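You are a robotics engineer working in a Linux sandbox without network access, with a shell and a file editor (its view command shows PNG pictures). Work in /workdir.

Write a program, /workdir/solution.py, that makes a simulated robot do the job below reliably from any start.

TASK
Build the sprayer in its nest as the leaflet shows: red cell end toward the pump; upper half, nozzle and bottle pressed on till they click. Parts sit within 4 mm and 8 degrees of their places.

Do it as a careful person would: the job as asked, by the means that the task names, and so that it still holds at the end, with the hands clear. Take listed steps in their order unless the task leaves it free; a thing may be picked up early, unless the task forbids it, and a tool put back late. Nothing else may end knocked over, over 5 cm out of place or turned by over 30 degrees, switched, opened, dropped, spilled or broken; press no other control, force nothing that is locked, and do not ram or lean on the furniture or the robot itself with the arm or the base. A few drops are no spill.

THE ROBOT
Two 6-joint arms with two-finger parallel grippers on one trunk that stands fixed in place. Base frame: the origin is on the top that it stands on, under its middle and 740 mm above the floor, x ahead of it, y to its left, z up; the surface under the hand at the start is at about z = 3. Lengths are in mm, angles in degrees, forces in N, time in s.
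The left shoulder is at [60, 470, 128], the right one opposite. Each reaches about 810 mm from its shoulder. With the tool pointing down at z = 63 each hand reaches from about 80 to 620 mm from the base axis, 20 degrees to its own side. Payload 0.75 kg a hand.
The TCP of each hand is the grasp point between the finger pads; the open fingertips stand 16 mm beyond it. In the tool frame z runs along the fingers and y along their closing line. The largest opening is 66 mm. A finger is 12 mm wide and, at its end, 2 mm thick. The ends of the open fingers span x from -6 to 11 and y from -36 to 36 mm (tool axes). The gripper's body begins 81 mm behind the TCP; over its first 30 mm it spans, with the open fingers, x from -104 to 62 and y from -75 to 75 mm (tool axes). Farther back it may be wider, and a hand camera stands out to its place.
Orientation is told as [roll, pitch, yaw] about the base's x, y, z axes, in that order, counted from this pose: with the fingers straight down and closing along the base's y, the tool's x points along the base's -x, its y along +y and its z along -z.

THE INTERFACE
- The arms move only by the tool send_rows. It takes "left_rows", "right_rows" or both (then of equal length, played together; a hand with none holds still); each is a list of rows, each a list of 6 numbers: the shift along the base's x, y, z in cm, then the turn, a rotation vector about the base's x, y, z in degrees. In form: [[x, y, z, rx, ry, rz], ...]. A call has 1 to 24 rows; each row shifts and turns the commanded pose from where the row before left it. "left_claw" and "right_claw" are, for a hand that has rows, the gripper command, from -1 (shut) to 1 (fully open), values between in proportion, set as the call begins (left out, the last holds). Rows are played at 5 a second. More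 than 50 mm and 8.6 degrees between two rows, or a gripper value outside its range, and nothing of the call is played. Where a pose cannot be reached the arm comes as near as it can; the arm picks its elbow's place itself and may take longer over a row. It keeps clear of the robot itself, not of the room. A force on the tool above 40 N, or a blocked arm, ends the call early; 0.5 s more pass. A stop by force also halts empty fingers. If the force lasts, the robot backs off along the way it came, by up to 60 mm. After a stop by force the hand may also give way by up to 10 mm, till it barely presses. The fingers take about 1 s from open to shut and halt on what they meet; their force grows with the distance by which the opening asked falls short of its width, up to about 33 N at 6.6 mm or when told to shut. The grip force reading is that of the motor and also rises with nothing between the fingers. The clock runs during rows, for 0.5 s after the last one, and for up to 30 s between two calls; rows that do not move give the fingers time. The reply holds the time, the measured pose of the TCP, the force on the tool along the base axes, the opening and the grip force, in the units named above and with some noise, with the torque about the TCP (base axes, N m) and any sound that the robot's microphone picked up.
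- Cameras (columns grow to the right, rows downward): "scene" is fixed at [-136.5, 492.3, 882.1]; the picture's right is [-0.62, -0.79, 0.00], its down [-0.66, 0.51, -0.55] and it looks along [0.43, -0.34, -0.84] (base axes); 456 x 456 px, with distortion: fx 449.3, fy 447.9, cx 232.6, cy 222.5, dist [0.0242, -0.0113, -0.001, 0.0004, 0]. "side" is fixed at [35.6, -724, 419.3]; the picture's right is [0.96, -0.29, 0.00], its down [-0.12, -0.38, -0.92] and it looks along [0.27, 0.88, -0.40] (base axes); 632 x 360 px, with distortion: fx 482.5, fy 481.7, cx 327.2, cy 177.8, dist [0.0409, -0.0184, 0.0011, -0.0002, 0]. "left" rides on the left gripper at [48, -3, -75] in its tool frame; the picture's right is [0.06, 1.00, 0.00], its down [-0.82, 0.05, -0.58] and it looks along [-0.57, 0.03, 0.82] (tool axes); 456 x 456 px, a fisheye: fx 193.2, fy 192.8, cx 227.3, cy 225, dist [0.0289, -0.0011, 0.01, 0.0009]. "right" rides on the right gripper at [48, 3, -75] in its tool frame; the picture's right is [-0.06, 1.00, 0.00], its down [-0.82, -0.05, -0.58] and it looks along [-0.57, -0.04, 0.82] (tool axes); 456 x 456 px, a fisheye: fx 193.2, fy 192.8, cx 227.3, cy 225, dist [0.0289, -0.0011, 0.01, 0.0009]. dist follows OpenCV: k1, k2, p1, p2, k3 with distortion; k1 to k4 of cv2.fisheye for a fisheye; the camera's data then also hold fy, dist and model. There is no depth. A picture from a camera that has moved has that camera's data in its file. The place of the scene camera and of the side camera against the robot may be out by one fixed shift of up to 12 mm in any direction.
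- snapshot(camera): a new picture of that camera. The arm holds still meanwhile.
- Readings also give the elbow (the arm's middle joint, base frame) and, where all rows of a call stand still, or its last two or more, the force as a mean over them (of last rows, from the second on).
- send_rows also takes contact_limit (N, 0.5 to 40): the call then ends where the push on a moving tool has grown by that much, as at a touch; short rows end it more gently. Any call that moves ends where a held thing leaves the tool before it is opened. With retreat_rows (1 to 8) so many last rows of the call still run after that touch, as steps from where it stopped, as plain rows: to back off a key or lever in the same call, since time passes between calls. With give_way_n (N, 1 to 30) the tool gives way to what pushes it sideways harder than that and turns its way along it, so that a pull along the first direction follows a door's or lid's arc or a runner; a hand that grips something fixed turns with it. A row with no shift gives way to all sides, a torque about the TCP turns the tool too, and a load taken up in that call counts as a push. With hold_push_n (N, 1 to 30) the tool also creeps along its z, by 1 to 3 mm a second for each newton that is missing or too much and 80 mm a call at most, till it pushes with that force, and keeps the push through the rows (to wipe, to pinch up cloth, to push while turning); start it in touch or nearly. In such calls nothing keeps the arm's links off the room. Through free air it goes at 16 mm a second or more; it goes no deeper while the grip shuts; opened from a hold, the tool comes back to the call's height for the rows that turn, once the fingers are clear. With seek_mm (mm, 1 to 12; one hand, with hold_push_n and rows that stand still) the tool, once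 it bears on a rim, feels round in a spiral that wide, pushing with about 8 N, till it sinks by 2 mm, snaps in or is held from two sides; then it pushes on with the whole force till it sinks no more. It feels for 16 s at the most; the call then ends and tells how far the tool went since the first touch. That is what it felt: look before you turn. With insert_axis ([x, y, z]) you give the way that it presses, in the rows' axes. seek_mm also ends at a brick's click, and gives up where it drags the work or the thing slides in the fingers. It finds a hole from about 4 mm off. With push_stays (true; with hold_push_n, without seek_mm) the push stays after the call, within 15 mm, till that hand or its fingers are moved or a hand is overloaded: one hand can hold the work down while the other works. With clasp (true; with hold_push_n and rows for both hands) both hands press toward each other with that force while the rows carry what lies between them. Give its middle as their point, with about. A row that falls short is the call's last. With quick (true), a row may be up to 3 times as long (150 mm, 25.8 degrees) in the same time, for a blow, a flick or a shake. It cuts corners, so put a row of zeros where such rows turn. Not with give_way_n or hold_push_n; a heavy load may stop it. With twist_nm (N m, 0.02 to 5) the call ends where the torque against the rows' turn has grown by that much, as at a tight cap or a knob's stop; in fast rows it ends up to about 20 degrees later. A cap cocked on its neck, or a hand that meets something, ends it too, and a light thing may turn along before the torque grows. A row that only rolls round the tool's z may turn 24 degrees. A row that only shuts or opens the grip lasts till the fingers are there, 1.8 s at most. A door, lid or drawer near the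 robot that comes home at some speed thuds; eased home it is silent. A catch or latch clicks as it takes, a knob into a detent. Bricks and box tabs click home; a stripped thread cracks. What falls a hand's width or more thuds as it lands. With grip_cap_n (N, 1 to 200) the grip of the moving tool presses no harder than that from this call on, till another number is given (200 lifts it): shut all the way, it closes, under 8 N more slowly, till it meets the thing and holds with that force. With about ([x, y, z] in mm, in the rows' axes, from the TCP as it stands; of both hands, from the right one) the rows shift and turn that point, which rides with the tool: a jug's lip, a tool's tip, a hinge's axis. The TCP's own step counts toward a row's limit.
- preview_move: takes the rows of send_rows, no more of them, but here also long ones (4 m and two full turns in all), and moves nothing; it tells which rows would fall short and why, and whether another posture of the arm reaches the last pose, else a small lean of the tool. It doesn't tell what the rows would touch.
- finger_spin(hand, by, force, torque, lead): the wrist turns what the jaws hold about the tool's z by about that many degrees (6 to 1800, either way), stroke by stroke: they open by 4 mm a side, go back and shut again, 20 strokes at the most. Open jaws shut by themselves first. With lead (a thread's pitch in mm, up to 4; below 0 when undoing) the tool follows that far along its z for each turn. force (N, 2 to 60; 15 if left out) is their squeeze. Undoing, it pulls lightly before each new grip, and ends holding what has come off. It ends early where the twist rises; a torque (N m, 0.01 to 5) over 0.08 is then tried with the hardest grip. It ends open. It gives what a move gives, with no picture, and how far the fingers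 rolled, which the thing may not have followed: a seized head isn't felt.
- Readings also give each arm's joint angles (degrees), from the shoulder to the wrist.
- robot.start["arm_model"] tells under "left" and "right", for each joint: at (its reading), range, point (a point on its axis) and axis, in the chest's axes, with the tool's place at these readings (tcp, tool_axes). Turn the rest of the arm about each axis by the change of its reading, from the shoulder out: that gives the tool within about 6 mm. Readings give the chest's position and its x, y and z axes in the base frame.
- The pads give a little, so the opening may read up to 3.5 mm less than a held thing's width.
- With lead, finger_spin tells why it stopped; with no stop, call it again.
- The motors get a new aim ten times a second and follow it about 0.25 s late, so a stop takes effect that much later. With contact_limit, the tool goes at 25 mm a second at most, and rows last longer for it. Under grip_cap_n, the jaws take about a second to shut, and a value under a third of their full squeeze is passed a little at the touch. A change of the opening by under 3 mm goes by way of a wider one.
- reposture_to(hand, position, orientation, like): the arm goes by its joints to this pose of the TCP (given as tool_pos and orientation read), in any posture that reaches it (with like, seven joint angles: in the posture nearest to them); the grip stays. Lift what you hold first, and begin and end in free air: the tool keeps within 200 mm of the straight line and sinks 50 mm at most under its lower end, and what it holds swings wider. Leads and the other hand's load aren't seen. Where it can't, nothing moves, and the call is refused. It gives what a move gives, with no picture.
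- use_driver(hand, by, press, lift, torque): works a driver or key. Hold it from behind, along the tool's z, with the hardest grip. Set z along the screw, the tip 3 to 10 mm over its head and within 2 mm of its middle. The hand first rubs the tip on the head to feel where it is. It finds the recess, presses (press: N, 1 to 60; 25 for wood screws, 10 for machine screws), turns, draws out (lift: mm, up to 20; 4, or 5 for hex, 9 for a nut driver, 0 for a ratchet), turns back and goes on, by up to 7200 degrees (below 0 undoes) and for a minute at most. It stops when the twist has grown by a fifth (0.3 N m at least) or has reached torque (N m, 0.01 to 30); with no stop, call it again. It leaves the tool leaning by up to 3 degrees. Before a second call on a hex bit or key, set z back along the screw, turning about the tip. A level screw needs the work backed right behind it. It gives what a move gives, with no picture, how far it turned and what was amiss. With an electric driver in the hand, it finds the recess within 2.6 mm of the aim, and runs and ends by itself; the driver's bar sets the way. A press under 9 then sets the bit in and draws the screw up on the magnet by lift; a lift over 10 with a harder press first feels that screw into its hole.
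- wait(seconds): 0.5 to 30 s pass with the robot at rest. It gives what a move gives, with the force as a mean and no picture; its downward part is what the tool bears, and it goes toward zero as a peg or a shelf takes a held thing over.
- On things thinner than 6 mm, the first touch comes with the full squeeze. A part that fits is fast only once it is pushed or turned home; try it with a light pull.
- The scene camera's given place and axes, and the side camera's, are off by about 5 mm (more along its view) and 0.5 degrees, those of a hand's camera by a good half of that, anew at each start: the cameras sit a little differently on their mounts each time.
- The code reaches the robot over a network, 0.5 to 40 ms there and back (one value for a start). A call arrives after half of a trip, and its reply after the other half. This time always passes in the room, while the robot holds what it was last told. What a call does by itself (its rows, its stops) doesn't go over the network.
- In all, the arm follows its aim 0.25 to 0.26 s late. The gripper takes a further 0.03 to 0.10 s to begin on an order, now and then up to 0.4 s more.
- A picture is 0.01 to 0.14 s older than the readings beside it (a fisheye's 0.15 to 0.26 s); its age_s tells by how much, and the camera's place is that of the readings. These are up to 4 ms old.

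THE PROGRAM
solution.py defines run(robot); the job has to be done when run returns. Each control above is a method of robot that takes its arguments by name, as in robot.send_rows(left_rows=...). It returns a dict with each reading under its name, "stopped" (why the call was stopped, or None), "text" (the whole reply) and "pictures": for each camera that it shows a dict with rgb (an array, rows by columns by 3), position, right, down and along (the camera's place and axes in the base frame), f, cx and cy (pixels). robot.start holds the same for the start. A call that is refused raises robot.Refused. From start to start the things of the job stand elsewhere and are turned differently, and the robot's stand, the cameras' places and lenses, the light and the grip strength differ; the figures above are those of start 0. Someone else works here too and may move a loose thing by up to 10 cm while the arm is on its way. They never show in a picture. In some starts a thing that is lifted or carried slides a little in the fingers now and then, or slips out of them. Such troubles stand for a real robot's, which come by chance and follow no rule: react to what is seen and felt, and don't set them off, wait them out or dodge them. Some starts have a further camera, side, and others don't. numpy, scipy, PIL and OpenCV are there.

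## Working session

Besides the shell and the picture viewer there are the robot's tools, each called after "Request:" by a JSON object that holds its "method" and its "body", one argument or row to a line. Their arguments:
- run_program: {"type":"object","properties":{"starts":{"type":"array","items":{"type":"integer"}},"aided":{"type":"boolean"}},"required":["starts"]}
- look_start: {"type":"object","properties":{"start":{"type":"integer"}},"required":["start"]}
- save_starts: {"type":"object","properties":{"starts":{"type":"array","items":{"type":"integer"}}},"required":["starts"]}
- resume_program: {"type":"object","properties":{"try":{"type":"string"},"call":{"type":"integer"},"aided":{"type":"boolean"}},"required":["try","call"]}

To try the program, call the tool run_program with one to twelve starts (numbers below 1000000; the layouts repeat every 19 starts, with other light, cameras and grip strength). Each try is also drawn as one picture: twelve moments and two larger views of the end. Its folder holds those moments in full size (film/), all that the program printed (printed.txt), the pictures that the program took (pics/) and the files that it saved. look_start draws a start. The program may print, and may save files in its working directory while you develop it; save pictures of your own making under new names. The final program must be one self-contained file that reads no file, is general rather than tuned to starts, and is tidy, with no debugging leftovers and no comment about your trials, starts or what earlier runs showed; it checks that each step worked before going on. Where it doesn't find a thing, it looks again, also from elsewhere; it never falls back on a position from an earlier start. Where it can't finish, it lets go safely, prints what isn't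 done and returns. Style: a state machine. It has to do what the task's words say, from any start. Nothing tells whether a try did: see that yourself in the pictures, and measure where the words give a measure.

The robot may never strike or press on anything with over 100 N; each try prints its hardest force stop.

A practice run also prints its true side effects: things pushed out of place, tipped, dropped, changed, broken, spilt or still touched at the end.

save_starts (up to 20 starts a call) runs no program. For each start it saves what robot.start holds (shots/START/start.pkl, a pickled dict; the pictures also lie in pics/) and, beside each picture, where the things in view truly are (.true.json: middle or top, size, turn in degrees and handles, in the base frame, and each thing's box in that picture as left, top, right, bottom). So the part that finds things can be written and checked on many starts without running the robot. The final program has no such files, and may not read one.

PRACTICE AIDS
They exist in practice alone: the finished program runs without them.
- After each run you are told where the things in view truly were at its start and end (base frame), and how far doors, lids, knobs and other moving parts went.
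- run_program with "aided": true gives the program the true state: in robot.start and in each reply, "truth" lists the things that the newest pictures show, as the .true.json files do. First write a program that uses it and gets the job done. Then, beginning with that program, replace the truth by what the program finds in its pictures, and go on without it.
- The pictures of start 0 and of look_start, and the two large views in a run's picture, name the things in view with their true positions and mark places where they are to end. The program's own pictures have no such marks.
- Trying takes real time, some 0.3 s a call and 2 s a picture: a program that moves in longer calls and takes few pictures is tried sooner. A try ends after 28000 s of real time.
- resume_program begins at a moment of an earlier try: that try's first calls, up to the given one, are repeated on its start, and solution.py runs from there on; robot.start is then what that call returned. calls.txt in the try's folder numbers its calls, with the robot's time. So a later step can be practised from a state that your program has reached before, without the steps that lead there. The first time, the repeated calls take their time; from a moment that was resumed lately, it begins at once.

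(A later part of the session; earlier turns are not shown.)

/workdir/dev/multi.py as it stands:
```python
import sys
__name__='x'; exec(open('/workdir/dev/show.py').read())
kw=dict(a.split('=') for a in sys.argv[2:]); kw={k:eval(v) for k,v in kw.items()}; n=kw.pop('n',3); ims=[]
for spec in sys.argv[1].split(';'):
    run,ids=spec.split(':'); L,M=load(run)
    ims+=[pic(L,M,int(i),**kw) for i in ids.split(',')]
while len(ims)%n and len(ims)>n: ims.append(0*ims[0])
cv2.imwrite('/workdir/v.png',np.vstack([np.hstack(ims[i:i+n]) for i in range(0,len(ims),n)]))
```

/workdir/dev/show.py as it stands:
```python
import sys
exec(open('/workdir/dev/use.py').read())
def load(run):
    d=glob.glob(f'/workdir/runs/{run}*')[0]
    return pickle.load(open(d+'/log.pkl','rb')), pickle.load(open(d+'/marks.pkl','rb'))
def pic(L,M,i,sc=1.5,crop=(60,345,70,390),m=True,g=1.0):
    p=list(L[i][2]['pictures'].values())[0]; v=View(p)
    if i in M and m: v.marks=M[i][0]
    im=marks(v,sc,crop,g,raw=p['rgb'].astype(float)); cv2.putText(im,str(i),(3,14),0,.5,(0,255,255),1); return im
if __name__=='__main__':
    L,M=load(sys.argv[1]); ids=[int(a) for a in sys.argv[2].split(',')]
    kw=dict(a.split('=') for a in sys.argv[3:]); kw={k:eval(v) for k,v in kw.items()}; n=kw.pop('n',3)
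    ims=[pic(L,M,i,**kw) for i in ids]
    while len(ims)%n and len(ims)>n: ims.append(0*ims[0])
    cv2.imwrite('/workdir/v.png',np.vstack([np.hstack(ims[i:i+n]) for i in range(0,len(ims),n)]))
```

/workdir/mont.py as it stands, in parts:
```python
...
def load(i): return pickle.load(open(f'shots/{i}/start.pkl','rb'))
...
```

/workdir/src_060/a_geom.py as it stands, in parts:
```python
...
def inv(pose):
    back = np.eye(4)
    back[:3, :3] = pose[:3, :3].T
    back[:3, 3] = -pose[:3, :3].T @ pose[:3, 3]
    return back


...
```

Request:
{"method": "run_program", "body": {
  "starts": [201,202,207,211,209,210],
  "aided": true
}}

```text
start 201: the program ran to its end; ended at 1555 s after 1328 calls; force stops 0; side effects: none; picture: runs/064_start201/film.png
truly, at the start (base frame, mm): lower housing half middle [259.0, 277.0, 8.0], turned -96.0 degrees; sprayer pump middle [360.0, -369.0, 12.0], turned 90.0 degrees; purple battery cell middle [286.0, -7.0, 15.0], turned 163.0 degrees; flanged bottle collar middle [230.0, -211.0, 20.0], turned -90.0 degrees; black-keyed switch panel middle [395.0, -175.0, 23.0], turned 0.0 degrees; muzzle plate middle [395.0, -251.0, 23.0], turned 0.0 degrees; upper housing half middle [544.0, 235.0, 10.0], turned 91.0 degrees; spray nozzle middle [334.0, -277.0, 15.0], turned 0.0 degrees; sprayer bottle middle [239.0, -272.0, 24.0], turned -90.0 degrees; sprayer leaflet middle [557.0, -107.0, 133.0], turned -91.0 degrees
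truly, at the end (base frame, mm): lower housing half middle [284.0, 32.0, 18.0], turned -89.0 degrees; sprayer pump middle [343.0, 33.0, 28.0], turned -89.0 degrees; purple battery cell middle [244.0, 111.0, 23.0], turned -89.0 degrees; flanged bottle collar middle [257.0, -25.0, 22.0], turned -90.0 degrees; black-keyed switch panel middle [395.0, -175.0, 23.0], turned 0.0 degrees; muzzle plate middle [395.0, -251.0, 23.0], turned 0.0 degrees; upper housing half middle [544.0, 235.0, 10.0], turned 91.0 degrees; spray nozzle middle [334.0, -277.0, 15.0], turned 0.0 degrees; sprayer bottle middle [239.0, -272.0, 24.0], turned -90.0 degrees; sprayer leaflet middle [557.0, -107.0, 133.0], turned -91.0 degrees
Setback: the collar does not lie in its seat
Setback: the collar does not go down into its groove
Setback: the collar does not go down into its groove
Setback: the collar does not lie in its seat
Setback: the collar does not go down into its groove
Setback: the collar does not go down into its groove
Setback: the collar does not lie in its seat
Setback: the collar does not lie in its seat
Setback: the collar does not go down into its groove
Setback: the collar does not go down into its groove
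Setback: the collar does not go down into its groove
Setback: the collar does not go down into its groove
Not done: collar, muzzle plate, switch panel, upper half, nozzle, bottle

start 202: the program ran to its end; ended at 621 s after 471 calls; force stops 0; side effects: none; picture: runs/064_start202/film.png
truly, at the start (base frame, mm): lower housing half middle [345.0, 250.0, 8.0], turned -55.0 degrees; sprayer pump middle [99.0, -108.0, 12.0], turned -34.0 degrees; purple battery cell middle [293.0, -87.0, 15.0], turned 179.0 degrees; flanged bottle collar middle [280.0, -261.0, 20.0], turned -90.0 degrees; black-keyed switch panel middle [445.0, -224.0, 23.0], turned 0.0 degrees; muzzle plate middle [445.0, -301.0, 23.0], turned 0.0 degrees; upper housing half middle [611.0, 258.0, 10.0], turned 81.0 degrees; spray nozzle middle [384.0, -327.0, 15.0], turned 0.0 degrees; sprayer bottle middle [289.0, -322.0, 24.0], turned -90.0 degrees; sprayer leaflet middle [615.0, -108.0, 133.0], turned -93.0 degrees
truly, at the end (base frame, mm): lower housing half middle [334.0, -20.0, 18.0], turned -89.0 degrees; sprayer pump middle [393.0, -21.0, 28.0], turned -89.0 degrees; purple battery cell middle [295.0, 59.0, 23.0], turned -90.0 degrees; flanged bottle collar middle [367.0, -77.0, 28.0], turned -90.0 degrees; black-keyed switch panel middle [392.0, 75.0, 28.0], turned 1.0 degrees; muzzle plate middle [394.0, -118.0, 28.0], turned 1.0 degrees; upper housing half middle [333.0, -20.0, 38.0], turned -89.0 degrees; spray nozzle middle [394.0, -127.0, 27.0], turned 0.0 degrees; sprayer bottle middle [321.0, -77.0, 27.0], turned -91.0 degrees
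The sprayer is built.

start 207: the program ran to its end; ended at 751 s after 558 calls; force stops 0; side effects: none; picture: runs/064_start207/film.png
truly, at the start (base frame, mm): lower housing half middle [277.0, 322.0, 8.0], turned -112.0 degrees; sprayer pump middle [357.0, 67.0, 20.0], turned 143.0 degrees; purple battery cell middle [440.0, -129.0, 13.0], turned -79.0 degrees; flanged bottle collar middle [280.0, -211.0, 20.0], turned -90.0 degrees; black-keyed switch panel middle [445.0, -175.0, 23.0], turned 0.0 degrees; muzzle plate middle [445.0, -251.0, 23.0], turned 0.0 degrees; upper housing half middle [527.0, 366.0, 10.0], turned -89.0 degrees; spray nozzle middle [384.0, -277.0, 15.0], turned 0.0 degrees; sprayer bottle middle [289.0, -272.0, 24.0], turned -90.0 degrees; sprayer leaflet middle [610.0, -74.0, 133.0], turned -86.0 degrees
truly, at the end (base frame, mm): lower housing half middle [334.0, 30.0, 18.0], turned -89.0 degrees; sprayer pump middle [393.0, 29.0, 28.0], turned -89.0 degrees; purple battery cell middle [293.0, 108.0, 23.0], turned -89.0 degrees; flanged bottle collar middle [367.0, -28.0, 28.0], turned -91.0 degrees; black-keyed switch panel middle [392.0, 123.0, 28.0], turned 1.0 degrees; muzzle plate middle [394.0, -69.0, 28.0], turned 1.0 degrees; upper housing half middle [333.0, 30.0, 38.0], turned -89.0 degrees; spray nozzle middle [395.0, -78.0, 28.0], turned 1.0 degrees; sprayer bottle middle [321.0, -27.0, 27.0], turned -91.0 degrees
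Setback: the cell is not where it was
The sprayer is built.

start 211: the program ran to its end; ended at 857 s after 635 calls; force stops 0; side effects: none; picture: runs/064_start211/film.png
truly, at the start (base frame, mm): lower housing half middle [178.0, 266.0, 8.0], turned -66.0 degrees; sprayer pump middle [124.0, -123.0, 12.0], turned 116.0 degrees; purple battery cell middle [299.0, 99.0, 15.0], turned 109.0 degrees; flanged bottle collar middle [230.0, -261.0, 20.0], turned -90.0 degrees; black-keyed switch panel middle [395.0, -224.0, 23.0], turned 0.0 degrees; muzzle plate middle [395.0, -301.0, 23.0], turned 0.0 degrees; upper housing half middle [491.0, 354.0, 10.0], turned 136.0 degrees; spray nozzle middle [334.0, -327.0, 15.0], turned 0.0 degrees; sprayer bottle middle [239.0, -322.0, 24.0], turned -90.0 degrees; sprayer leaflet middle [574.0, -178.0, 133.0], turned -92.0 degrees
truly, at the end (base frame, mm): lower housing half middle [284.0, -20.0, 18.0], turned -89.0 degrees; sprayer pump middle [343.0, -22.0, 28.0], turned -89.0 degrees; purple battery cell middle [243.0, 59.0, 23.0], turned -89.0 degrees; flanged bottle collar middle [317.0, -78.0, 28.0], turned -91.0 degrees; black-keyed switch panel middle [342.0, 74.0, 28.0], turned 1.0 degrees; muzzle plate middle [344.0, -119.0, 28.0], turned 1.0 degrees; upper housing half middle [283.0, -20.0, 38.0], turned -89.0 degrees; spray nozzle middle [344.0, -128.0, 27.0], turned -1.0 degrees; sprayer bottle middle [271.0, -77.0, 27.0], turned -91.0 degrees; sprayer leaflet middle [574.0, -178.0, 133.0], turned -92.0 degrees
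truly, parts that move: door lever turns from 0 (shut) to 40 (open) degrees: -0 at the start, -0 to -0 on the way, -0 at the end
Setback: the upper half has not clicked
The sprayer is built.

start 209: the program ran to its end; ended at 1078 s after 795 calls; force stops 0; side effects: none; picture: runs/064_start209/film.png
truly, at the start (base frame, mm): lower housing half middle [160.0, 267.0, 8.0], turned -68.0 degrees; sprayer pump middle [370.0, -110.0, 12.0], turned -8.0 degrees; purple battery cell middle [309.0, 49.0, 15.0], turned -113.0 degrees; flanged bottle collar middle [230.0, -211.0, 20.0], turned -90.0 degrees; black-keyed switch panel middle [395.0, -174.0, 23.0], turned 0.0 degrees; muzzle plate middle [395.0, -251.0, 23.0], turned 0.0 degrees; upper housing half middle [445.0, 387.0, 10.0], turned -85.0 degrees; spray nozzle middle [334.0, -277.0, 15.0], turned 0.0 degrees; sprayer bottle middle [239.0, -272.0, 24.0], turned -90.0 degrees; sprayer leaflet middle [552.0, -105.0, 133.0], turned -88.0 degrees
truly, at the end (base frame, mm): lower housing half middle [284.0, 30.0, 18.0], turned -89.0 degrees; sprayer pump middle [343.0, 26.0, 28.0], turned -89.0 degrees; purple battery cell middle [244.0, 109.0, 23.0], turned -90.0 degrees; flanged bottle collar middle [317.0, -28.0, 28.0], turned -91.0 degrees; black-keyed switch panel middle [342.0, 125.0, 28.0], turned 0.0 degrees; muzzle plate middle [345.0, -69.0, 28.0], turned 1.0 degrees; upper housing half middle [284.0, 30.0, 38.0], turned -89.0 degrees; spray nozzle middle [345.0, -78.0, 28.0], turned 0.0 degrees; sprayer bottle middle [271.0, -27.0, 27.0], turned -91.0 degrees; sprayer leaflet middle [552.0, -105.0, 133.0], turned -88.0 degrees
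Setback: the left arm was stopped: stopped in row 5 (left hand): the held thing left the tool; the commanded pose is now the measured one
The sprayer is built.

start 210: the program ran to its end; ended at 961 s after 679 calls; force stops 0; side effects: none; picture: runs/064_start210/film.png
truly, at the start (base frame, mm): lower housing half middle [142.0, 186.0, 8.0], turned -64.0 degrees; sprayer pump middle [96.0, -175.0, 12.0], turned 114.0 degrees; purple battery cell middle [303.0, -473.0, 7.0], turned -128.0 degrees; flanged bottle collar middle [230.0, -261.0, 20.0], turned -90.0 degrees; black-keyed switch panel middle [395.0, -225.0, 23.0], turned 0.0 degrees; muzzle plate middle [395.0, -301.0, 23.0], turned 0.0 degrees; upper housing half middle [470.0, 398.0, 10.0], turned 76.0 degrees; spray nozzle middle [334.0, -327.0, 15.0], turned 0.0 degrees; sprayer bottle middle [239.0, -322.0, 24.0], turned -90.0 degrees; sprayer leaflet middle [560.0, -91.0, 133.0], turned -92.0 degrees
truly, at the end (base frame, mm): lower housing half middle [283.0, -31.0, 30.0], turned -90.0 degrees; sprayer pump middle [344.0, -35.0, 29.0], turned -90.0 degrees; purple battery cell middle [247.0, 50.0, 42.0], turned -84.0 degrees; flanged bottle collar middle [318.0, -89.0, 34.0], turned -89.0 degrees; black-keyed switch panel middle [339.0, 77.0, 25.0], turned 2.0 degrees; muzzle plate middle [344.0, -130.0, 30.0], turned -1.0 degrees; upper housing half middle [470.0, 398.0, 10.0], turned 76.0 degrees; spray nozzle middle [334.0, -327.0, 15.0], turned 0.0 degrees; sprayer bottle middle [239.0, -322.0, 24.0], turned -90.0 degrees; sprayer leaflet middle [560.0, -91.0, 133.0], turned -92.0 degrees
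truly, parts that move: door lever turns from 0 (shut) to 40 (open) degrees: -0 at the start, -0 to -0 on the way, -0 at the end
Setback: the switch panel does not go down into its groove
Setback: the switch panel does not go down into its groove
Setback: the lower half has left its seat
The lower half was not found.
Not done: lower half, upper half, nozzle, bottle
```

```bash
cd /workdir && cp solution_060.py solution.py; awk '/STATE fetch collar/{f=1} f' runs/064_start201/dbg.txt | grep -v "guess\|STATE choose\|STATE release\|settle" | cut -c1-150 | head -120
```

```text
STATE fetch collar call 168
   plan collar 0.1 right [0 0 7] 6 lean 0 roll 0.0
   look 171 r nest 0.94/0.39 lower half 0.59/0.36 collar 0.95/1.00
   look 173 r nest 0.89/0.32 collar 0.98/1.00
   gripped collar 21.4 [ 0.5 -0.1 -0.4  0.  -0.1  0. ]
   look 181 r nest 0.99/0.29 lower half 0.37/0.14 collar 0.95/0.66
STATE slot collar call 181
   widened lower half 0 [0.35 0.37] [0.64 0.35]
   look 183 r nest 0.97/0.33 lower half 0.64/0.35 collar 0.31/0.65
   look 186 r nest 1.00/0.30 lower half 0.57/0.36 collar 0.69/0.65
   touch 4.5 F -2.5 11.08 lag 1.8
   look 203 r nest 0.99/0.30 lower half 0.64/0.37 collar 0.76/0.65
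   touch 7.3 F 1.3 7.73 lag 1.0
   look 209 r nest 0.97/0.29 lower half 0.60/0.38 collar 0.91/0.66
   felt 0.18 2.42
   offset collar [ 0.6 -0.4  3.1 -0.   0.4 -0.2] T [317, -25, 28] -89 88 [13, 43]
STATE check collar call 213
   look 214 r nest 0.90/0.44 lower half 0.55/0.66 collar 0.97/0.97
   offset collar [-1.  -1.   3.6  0.  -0.3  0.5] T [316, -26, 28] -89 90 [14, 42]
   look 216 r nest 0.95/0.50 lower half 0.58/0.81 collar 0.86/1.00
   offset collar [-1.1 -0.8  3.4 -0.  -0.2  0.6] T [316, -26, 28] -89 90 [14, 42]
   look 218 r nest 0.95/0.48 lower half 0.62/0.70 collar 0.87/1.00
   offset collar [-1.1 -0.8  3.6 -0.  -0.1  0.6] T [316, -26, 28] -89 90 [14, 42]
   look 220 r nest 0.98/0.38 lower half 0.61/0.66 collar 0.87/1.00
   offset collar [-1.1 -0.7  3.7 -0.  -0.2  0.6] T [316, -26, 28] -89 90 [14, 42]
SETBACK the collar does not lie in its seat
STATE recover collar call 220
STATE inspect collar call 222
   look 225 l nest 0.89/0.52 lower half 0.84/0.75
STATE fetch collar call 225
   plan collar 0.1 right [0 0 7] 6 lean 0 roll 0.0
   look 229 r nest 0.96/0.36 lower half 0.51/0.49 collar 0.92/1.00
   widened lower half 0 [0.39 0.48] [0.6  0.48]
   look 231 r nest 0.96/0.32 lower half 0.60/0.48 collar 0.95/1.00
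   gripped collar 21.5 [ 0.3  0.  -0.  -0.   0.1 -0. ]
   look 239 r nest 0.96/0.34 lower half 0.71/0.38 collar 0.84/0.64
STATE slot collar call 239
   look 241 r nest 0.98/0.33 lower half 0.69/0.36 collar 0.30/0.63
   look 244 r nest 0.96/0.31 lower half 0.75/0.35 collar 0.73/0.63
   touch 5.6 F 4.1 12.16 lag 1.3
   look 254 r nest 0.98/0.32 lower half 0.63/0.37 collar 0.72/0.63
   touch 9.3 F 6.6 13.52 lag 1.8
   look 266 r nest 0.99/0.29 lower half 0.65/0.34 collar 0.57/0.60
   touch 1.7 F 2.8 9.67 lag 1.4
   look 281 r nest 0.97/0.30 lower half 0.62/0.35 collar 0.37/0.60
   felt 5.82 -3.22
   offset collar [ 5.   1.8  4.2  0.  -0.3 -0.7] T [319, -24, 32] -89 75 [15, 48]
   widened lower half 0 [0.37 0.36] [0.68 0.37]
   look 284 r nest 0.99/0.30 lower half 0.68/0.37 collar 0.55/0.61
   touch 0.0 F 3.8 9.66 lag 1.4
   look 292 r nest 0.98/0.31 lower half 0.62/0.38 collar 0.58/0.62
   felt 7.33 -1.52
   offset collar [-3.   0.1  6.4  0.  -0.4 -0.7] T [312, -25, 34] -89 76 [17, 50]
   look 295 r nest 0.97/0.30 lower half 0.61/0.36 collar 0.59/0.62
   touch 0.3 F 6.9 12.39 lag 1.5
   look 308 r nest 0.96/0.31 lower half 0.56/0.39 collar 0.39/0.62
   felt 6.89 0.44
   offset collar [-0.9  1.3  5.9  0.   0.2 -0.2] T [313, -25, 34] -89 73 [16, 52]
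   look 311 r nest 0.97/0.30 lower half 0.65/0.37 collar 0.42/0.61
   touch 0.1 F 2.9 8.96 lag 1.2
   look 325 r nest 0.96/0.30 lower half 0.61/0.39 collar 0.48/0.62
   felt 6.41 0.47
   offset collar [ 0.9  0.9  5.7 -0.  -1.7  0.1] T [315, -26, 33] -89 74 [15, 52]
   look 328 r nest 0.99/0.30 lower half 0.66/0.38 collar 0.47/0.63
   touch 1.2 F -1.7 6.18 lag 1.0
   look 334 r nest 0.96/0.31 lower half 0.54/0.38 collar 0.52/0.63
   felt 6.8 -0.39
   offset collar [-1.2  0.6  6.2 -0.  -0.5 -0.2] T [313, -28, 34] -89 73 [16, 52]
SETBACK the collar does not go down into its groove
STATE recover collar call 334
STATE slot collar call 338
   look 340 r nest 0.97/0.32 lower half 0.86/0.32 collar 0.33/0.63
   look 343 r nest 0.94/0.32 lower half 0.70/0.34 collar 0.39/0.63
   touch 4.2 F 2.3 8.0 lag 1.4
   look 353 r nest 0.92/0.32 lower half 0.69/0.37 collar 0.50/0.63
   touch 1.2 F 1.3 8.22 lag 1.1
   look 359 r nest 0.92/0.30 lower half 0.70/0.37 collar 0.51/0.64
   felt 4.27 -1.67
   offset collar [-0.2  0.2  6.8  0.   0.2 -0.3] T [314, -27, 34] -89 72 [16, 52]
   look 362 r nest 0.97/0.31 lower half 0.64/0.36 collar 0.35/0.64
   touch 2.9 F -1.9 6.52 lag 1.0
   look 372 r nest 0.96/0.29 lower half 0.58/0.38 collar 0.60/0.64
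   felt 4.25 0.01
   offset collar [ 1.1  0.   6.9 -0.  -0.4 -0.4] T [316, -25, 34] -89 73 [16, 52]
   look 375 r nest 0.93/0.30 lower half 0.91/0.37 collar 0.41/0.64
   touch 2.6 F -1.4 6.74 lag 1.4
   look 385 r nest 0.97/0.30 lower half 0.62/0.41 collar 0.48/0.64
   felt 4.59 -0.34
   offset collar [-1.2  0.   7.6  0.   0.3 -0.5] T [313, -25, 34] -89 72 [16, 52]
   look 388 r nest 0.99/0.31 lower half 0.65/0.35 collar 0.38/0.64
   touch 3.4 F -0.7 9.26 lag 1.4
   look 403 r nest 0.97/0.30 lower half 0.64/0.37 collar 0.54/0.64
   felt 4.7 -0.11
   offset collar [ 1.7 -0.2  7.8  0.   1.1 -0.3] T [316, -25, 34] -88 71 [16, 52]
   look 406 r nest 0.99/0.30 lower half 0.76/0.38 collar 0.59/0.64
   touch 1.8 F 1.8 9.02 lag 1.1
   look 421 r nest 0.98/0.29 lower half 0.67/0.35 collar 0.38/0.63
   felt 2.48 2.22
   offset collar [ 5.7  1.3  5.8  0.   0.2 -0.8] T [320, -23, 32] -89 72 [14, 50]
SETBACK the collar does not go down into its groove
STATE recover collar call 421
STATE park collar call 425
   look 427 r nest 0.90/0.31 lower half 0.72/0.42 collar 0.49/0.70
   touch 3.4 F 2.6 11.04 lag 1.3
STATE fetch collar call 435
   plan collar 0.1 right [0 0 7] 6 lean 0 roll 0.0
   look 437 r nest 0.68/0.34 lower half 0.77/0.51 collar 0.87/0.90
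   look 439 r nest 0.82/0.25 lower half 0.76/0.47 collar 0.93/1.00
   gripped collar 21.4 [-0.1 -1.1 -2.1  0.3  0.1 -0. ]
   widened collar 0 [0.68 0.62] [0.84 0.6 ]
   look 446 r nest 0.86/0.31 lower half 0.79/0.47 collar 0.84/0.60
STATE slot collar call 446
   look 448 r nest 0.96/0.33 lower half 0.58/0.38 collar 0.14/0.61
   look 451 r nest 0.93/0.31 lower half 0.66/0.37 collar 0.64/0.62
   touch 4.5 F 0.2 6.31 lag 1.3
   look 463 r nest 0.97/0.30 lower half 0.67/0.37 collar 0.68/0.62
   touch 7.0 F -1.5 6.83 lag 1.1
   look 474 r nest 0.96/0.30 lower half 0.63/0.36 collar 0.90/0.62
   felt -0.36 2.96
   offset collar [ 0.5 -0.4  2.2 -0.   0.5 -0.2] T [317, -25, 28] -90 88 [10, 46]
```

```bash
cd /workdir && sed -n 1,12p runs/064_start201/dbg.txt | cut -c1-140; grep "look.* r " runs/064_start201/dbg.txt | head -24 | cut -c1-120;  grep "offset" runs/064_start201/dbg.txt | head -12; python dev/multi.py "064_start201:4,214,216,218,220,225" sc=1.5 n=3 "crop=(20,345,60,400)"; python - <<'E'
import pickle,numpy as np
np.set_printoptions(precision=2,suppress=True)
for r in ('064_start201','064_start202','064_start207','064_start209','064_start210','064_start211'):
    c=pickle.load(open(f'/workdir/runs/{r}/cps.pkl','rb')); k=sorted(c)[len(c)//2]
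    from scipy.spatial.transform import Rotation as R
    for v,_ in c[k]['arms']:
        d=v['mount']@np.linalg.inv(v['told_mount']); print(r,k,d[:3,3],R.from_matrix(d[:3,:3]).as_rotvec(degrees=True),v['error'][:6])
E
```

```text
STATE take_bearings nest call 0
   orient right 0.99 0.84 [284.82  37.85]
   orient left 0.94 0.68 [288.    35.09]
STATE choose nest call 4
STATE find lower half call 4
   orient left 0.75 0.32 [287.61  34.01]
   look 7 l nest 0.51/0.32
   guess 7 pump 0.88 [225. 366.  12.] -8 0.59/1.00 mark -0.0
   guess 7 pump 0.88 [224. 365.  14.] 173 0.86/1.00 mark 0.5
   guess 7 pump 0.79 [230. 353.  11.] -8 0.57/1.00 mark 0.0
   guess 7 pump 0.79 [227. 353.  13.] 172 0.59/1.00 mark 0.2
   guess 7 pump 0.77 [317. 262.  14.] -2 0.49/1.00 mark -0.0
   look 39 r nest 0.98/0.48
   look 41 r nest 1.00/0.53
   look 47 r nest 1.00/0.58
   look 53 r nest 0.96/0.59
   look 64 r nest 0.88/0.85
   look 66 r 
   look 138 r nest 0.77/0.17 pump 0.85/1.00
   look 140 r pump 0.78/1.00
   look 142 r pump 0.76/1.00
   look 149 r pump 0.91/0.80
   look 152 r nest 0.65/0.18 lower half 0.56/0.53 pump 0.78/0.80
   look 155 r nest 0.97/0.14 lower half 0.38/0.49 pump 0.75/0.80
   look 157 r nest 1.00/0.13 lower half 0.56/0.46 pump 0.73/0.80
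   look 165 r nest 0.90/0.30 lower half 0.54/0.68 pump 0.74/1.00
   look 171 r nest 0.94/0.39 lower half 0.59/0.36 collar 0.95/1.00
   look 173 r nest 0.89/0.32 collar 0.98/1.00
   look 181 r nest 0.99/0.29 lower half 0.37/0.14 collar 0.95/0.66
   look 183 r nest 0.97/0.33 lower half 0.64/0.35 collar 0.31/0.65
   look 186 r nest 1.00/0.30 lower half 0.57/0.36 collar 0.69/0.65
   look 203 r nest 0.99/0.30 lower half 0.64/0.37 collar 0.76/0.65
   look 209 r nest 0.97/0.29 lower half 0.60/0.38 collar 0.91/0.66
   look 214 r nest 0.90/0.44 lower half 0.55/0.66 collar 0.97/0.97
   look 216 r nest 0.95/0.50 lower half 0.58/0.81 collar 0.86/1.00
   look 218 r nest 0.95/0.48 lower half 0.62/0.70 collar 0.87/1.00
   offset lower half [-26.1 242.   -5.6   0.1  -2.8  -5.7] T [259, 277, 8] -96 2 [-6, 22]
   offset lower half [-0.2 -0.   0.5  0.7 -0.3  0. ] T [284, 30, 18] -90 0 [8, 28]
   offset lower half [-0.1  0.4  1.9 -0.  -0.6  0. ] T [284, 30, 18] -90 0 [8, 28]
   offset cell [ 1.7 -0.6  0.4 -0.   4.1 -1.5] T [245, 111, 23] -90 0 [16, 30]
   offset pump [-1.4 -0.1  0.1 -0.   0.1  0.5] T [343, 32, 28] -89 0 [16, 40]
   offset collar [ 0.6 -0.4  3.1 -0.   0.4 -0.2] T [317, -25, 28] -89 88 [13, 43]
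   offset collar [-1.  -1.   3.6  0.  -0.3  0.5] T [316, -26, 28] -89 90 [14, 42]
   offset collar [-1.1 -0.8  3.4 -0.  -0.2  0.6] T [316, -26, 28] -89 90 [14, 42]
   offset collar [-1.1 -0.8  3.6 -0.  -0.1  0.6] T [316, -26, 28] -89 90 [14, 42]
   offset collar [-1.1 -0.7  3.7 -0.  -0.2  0.6] T [316, -26, 28] -89 90 [14, 42]
   offset collar [ 5.   1.8  4.2  0.  -0.3 -0.7] T [319, -24, 32] -89 75 [15, 48]
   offset collar [-3.   0.1  6.4  0.  -0.4 -0.7] T [312, -25, 34] -89 76 [17, 50]
064_start201 478 [ 7.8  -2.65 -5.79] [ 0.01  0.   -0.05] [-1.58 -0.04  0.13  3.18  0.03  0.88]
064_start201 478 [-0.2   1.09 -3.71] [ 0.17  0.   -0.25] [-0.76 -0.57  0.49  1.75 -0.49 -1.9 ]
064_start202 214 [ 0.89 -2.26 -2.75] [-0.04  0.02  0.  ] [-0.15  0.1  -0.23  0.65  0.27  2.46]
064_start202 214 [-1.19  0.35 -0.63] [-0.04  0.01  0.07] [ 0.88  0.17 -0.1  -3.05  0.14 -0.23]
064_start207 253 [ 3.56 -0.8  -1.17] [-0.05  0.06  0.04] [-0.43  0.36 -0.78  1.78 -1.89 -0.99]
064_start207 253 [ 1.09  1.29 -3.9 ] [ 0.06  0.07 -0.12] [-1.19  0.06 -0.09  0.53  0.52  1.36]
064_start209 356 [-1.05  1.95 -0.19] [-0.07  0.05  0.07] [-0.45  0.05  0.09  1.35 -0.58 -3.81]
064_start209 356 [ 3.66  4.19 -6.42] [ 0.07 -0.02 -0.12] [-0.08  0.1  -0.28 -0.02 -0.32 -1.53]
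064_start210 201 [ 0.13  0.29 -3.23] [-0.1   0.06  0.1 ] [ 0.32 -0.4   0.32 -0.06 -2.07 -1.9 ]
064_start210 201 [-1.21  1.1  -0.17] [-0.07  0.02  0.1 ] [-0.81  0.2  -0.23  0.73  0.43 -0.58]
064_start211 274 [-0.28 -0.85 -1.51] [ 0.02  0.01 -0.07] [-0.49  0.05  0.27  0.47 -1.5   0.66]
064_start211 274 [-1.7  -0.86 -1.04] [0.   0.04 0.04] [ 0.48  0.26 -0.09 -0.69 -2.17 -3.16]
```

View /workdir/v.png

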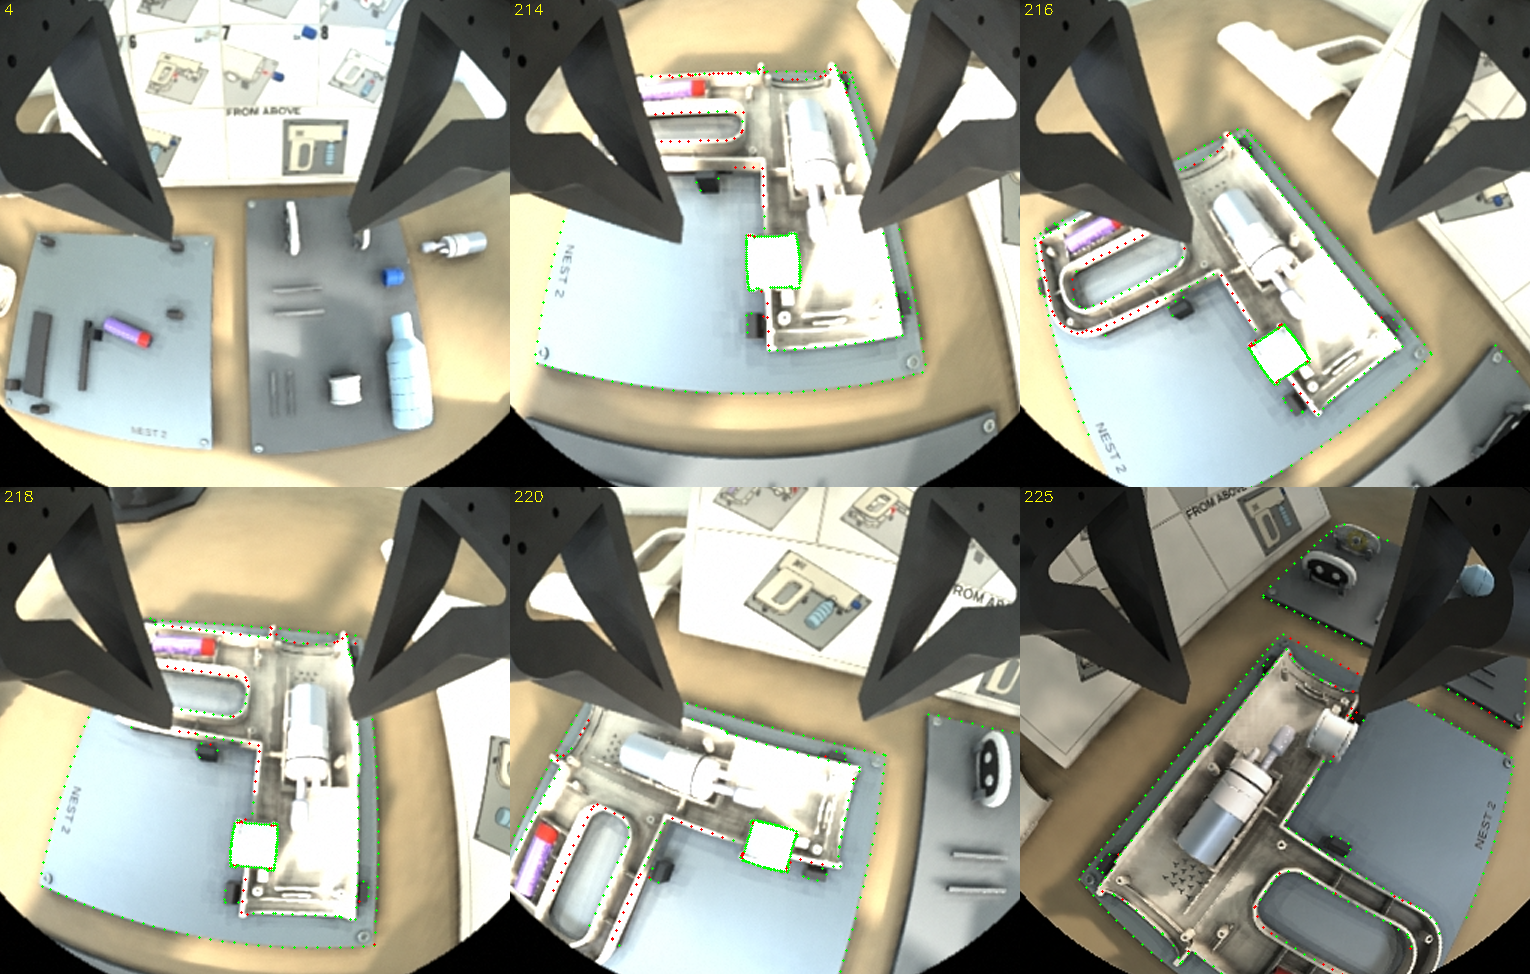

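```bash
cd /workdir && awk '/STATE fetch switch panel/{f=1} f' runs/064_start210/dbg.txt | grep -v "guess\|STATE choose\|STATE release\|settle" | cut -c1-150 | head -90; cat /tmp/tr2.py
```

```text
STATE fetch switch panel call 255
   plan switch panel 4.7 right [ 0  0 11] 7 lean 45 roll 0.0
   look 257 r nest 0.94/0.26 switch panel 0.86/1.00
   widened switch panel 0 [0.45 1.  ] [0.6 1. ]
   look 259 r nest 0.95/0.27 switch panel 0.60/1.00
   gripped switch panel 5.0 [ 0.5 -1.   0.5 -0.1  0.   0.1]
   look 265 r nest 0.94/0.24 switch panel 0.75/0.72
STATE slot switch panel call 265
   look 267 r nest 0.63/0.13 lower half 0.80/0.34 switch panel 0.91/0.72
   look 270 r nest 0.70/0.12 lower half 0.84/0.28 switch panel 0.83/0.72
   touch 10.8 F -2.8 7.22 lag 1.3
   look 285 r nest 0.65/0.12 lower half 0.81/0.28 switch panel 0.90/0.79
   touch 3.1 F 1.6 6.67 lag 1.8
   look 295 r nest 0.72/0.10 lower half 0.61/0.28 switch panel 0.95/0.60
   felt 2.58 -5.08
   offset switch panel [-0.5  0.1  1.4 -0.  -0.5  0.3] T [343, 76, 30] 2 90 [13, 47]
   widened lower half 0 [0.44 0.27] [0.73 0.29]
   look 298 r nest 0.33/0.10 lower half 0.73/0.29 switch panel 0.81/0.74
   touch 4.8 F -2.6 6.79 lag 1.5
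   look 308 r nest 0.48/0.10 lower half 0.71/0.24 switch panel 0.91/0.63
   felt 2.88 -0.3
   offset switch panel [-0.2  2.8  1.6  0.2  0.4 -0. ] T [343, 80, 30] 1 90 [13, 47]
   widened lower half 0 [0.19 0.28] [0.68 0.29]
   look 311 r nest 0.63/0.11 lower half 0.68/0.29 switch panel 0.89/0.79
   touch 2.9 F -3.4 6.4 lag 1.7
   look 321 r nest 0.65/0.10 lower half 0.72/0.23 switch panel 0.91/0.65
   felt 2.92 -0.06
   offset switch panel [ 1.1  1.8  1.1  0.4 -0.8  0.4] T [343, 79, 30] 1 91 [13, 47]
   widened lower half 0 [0.34 0.28] [0.74 0.26]
   look 324 r nest 0.26/0.11 lower half 0.74/0.26 switch panel 0.85/0.74
   touch 3.8 F -3.2 8.28 lag 1.8
   look 335 r nest 0.48/0.10 lower half 0.79/0.22 switch panel 0.98/0.60
   felt 3.05 -0.13
   offset switch panel [ 1.7  2.9  0.8  0.2  0.3 -0. ] T [342, 81, 30] 1 91 [13, 48]
   widened lower half 0 [0.31 0.26] [0.68 0.26]
   look 338 r nest 0.37/0.10 lower half 0.68/0.26 switch panel 0.75/0.79
   touch 7.1 F -2.1 7.57 lag 1.3
   look 357 r nest 0.30/0.10 lower half 0.65/0.27 switch panel 0.98/0.60
   felt 0.87 2.19
   offset switch panel [ 2.4 -2.3 -1.2 -0.5  3.  -0.6] T [341, 76, 28] 1 90 [10, 47]
SETBACK the switch panel does not go down into its groove
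STATE recover switch panel call 357
STATE slot switch panel call 361
   look 363 r nest 0.38/0.12 lower half 0.65/0.32 switch panel 0.92/0.79
   look 366 r nest 0.41/0.12 lower half 0.69/0.29 switch panel 0.89/0.74
   touch 13.4 F 1.2 6.24 lag 1.5
   widened switch panel 0 [0.74 0.72] [0.96 0.7 ]
   look 381 r nest 0.22/0.11 lower half 0.68/0.26 switch panel 0.96/0.70
   touch 6.4 F -4.0 6.88 lag 1.6
   widened switch panel 0 [0.55 0.47] [0.93 0.58]
   look 400 r nest 0.58/0.11 lower half 0.09/0.15 switch panel 0.93/0.58
   felt -2.52 0.02
   offset switch panel [-2.7  2.  -4.3 -0.2 -0.3  0.9] T [336, 83, 25] 2 90 [8, 42]
   widened lower half 0 [0.19 0.3 ] [0.62 0.31]
   look 403 r nest 0.58/0.11 lower half 0.62/0.31 switch panel 0.85/0.72
   touch 5.1 F 0.5 6.5 lag 1.4
   look 412 r nest 0.50/0.10 lower half 0.69/0.21 switch panel 0.93/0.60
   felt 2.9 -5.42
   offset switch panel [3.7 2.2 0.5 0.9 0.5 0.2] T [342, 79, 30] 2 91 [12, 48]
   look 415 r nest 0.47/0.11 lower half 0.38/0.24 switch panel 0.90/0.79
   touch 9.3 F 2.2 10.18 lag 1.6
   widened switch panel 0 [0.75 0.79] [0.92 0.75]
   look 435 r nest 0.77/0.12 lower half 0.39/0.17 switch panel 0.92/0.75
   felt -1.3 4.21
   offset switch panel [-4.5  4.5 -3.4 -0.2 -4.   0.1] T [333, 80, 26] 1 91 [9, 43]
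   look 438 r nest 0.27/0.10 lower half 0.18/0.25 switch panel 0.94/0.70
   touch 10.5 F 3.4 12.22 lag 1.7
   look 459 r nest 0.93/0.12 lower half 0.35/0.16 switch panel 0.71/0.73
   felt -2.44 1.14
   offset switch panel [-2.2  4.3 -4.3 -1.1 -4.2  0.5] T [336, 80, 25] 1 90 [8, 42]
   look 462 r nest 0.60/0.10 lower half 0.16/0.23 switch panel 0.98/0.65
   touch 2.5 F 3.4 8.57 lag 1.6
   look 478 r nest 0.72/0.10 lower half 0.16/0.22 switch panel 0.33/0.66
   felt 4.27 -6.71
   offset switch panel [ 0.4  1.1  3.1  0.2 -2.2  0.1] T [338, 78, 32] -3 94 [15, 49]
SETBACK the switch panel does not go down into its groove
STATE recover switch panel call 478
STATE slot switch panel call 482
   look 484 r nest 0.88/0.11 lower half 0.11/0.27 switch panel 0.79/0.77
   look 487 r nest 0.80/0.12 lower half 0.07/0.27 switch panel 0.96/0.75
   touch 12.6 F 0.8 8.26 lag 1.7
   look 501 r nest 0.92/0.12 lower half 0.08/0.28 switch panel 0.84/0.73
   touch 11.0 F -3.0 6.28 lag 1.5
   look 518 r nest 0.84/0.09 lower half 0.17/0.18 switch panel 0.93/0.64
   felt -2.86 0.36
   offset switch panel [ 1.2  1.  -3.  -0.4 -0.5  0.2] T [340, 78, 25] 2 90 [8, 42]
   look 521 r nest 0.81/0.11 lower half 0.07/0.25 switch panel 0.90/0.77
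   touch 9.2 F 1.3 8.14 lag 1.7
   look 536 r nest 0.60/0.10 lower half 0.11/0.18 switch panel 0.98/0.64
   felt -2.51 -0.34
import sys,pickle,glob,numpy as np
np.set_printoptions(precision=1,suppress=True,linewidth=220)
L=pickle.load(open(glob.glob(f'/workdir/runs/{sys.argv[1]}*')[0]+'/log.pkl','rb'))
for i in range(int(sys.argv[2]),int(sys.argv[3])):
    n,kw,r=L[i]
    T={t['name']:t for t in r.get('truth',[])}
    tt=' '.join('%s %s %s %s'%(w,[int(c) for c in T[k]['centre']],int(T[k]['yaw']),T[k]['tilt']) for w in sys.argv[4:] for k in T if w in k)
    if n!='send_rows': print(i,n,tt); continue
    s='left' if 'left_rows' in kw else 'right'; R=np.array(kw[s+'_rows']); 
    print(i,s[0],len(R),np.array(r[s+'_tool_pos']),np.array(r[s+'_orientation']),'F',np.array(r[s+'_wrist_force']),r[s+'_opening'],tt,r.get('heard') or '')
```

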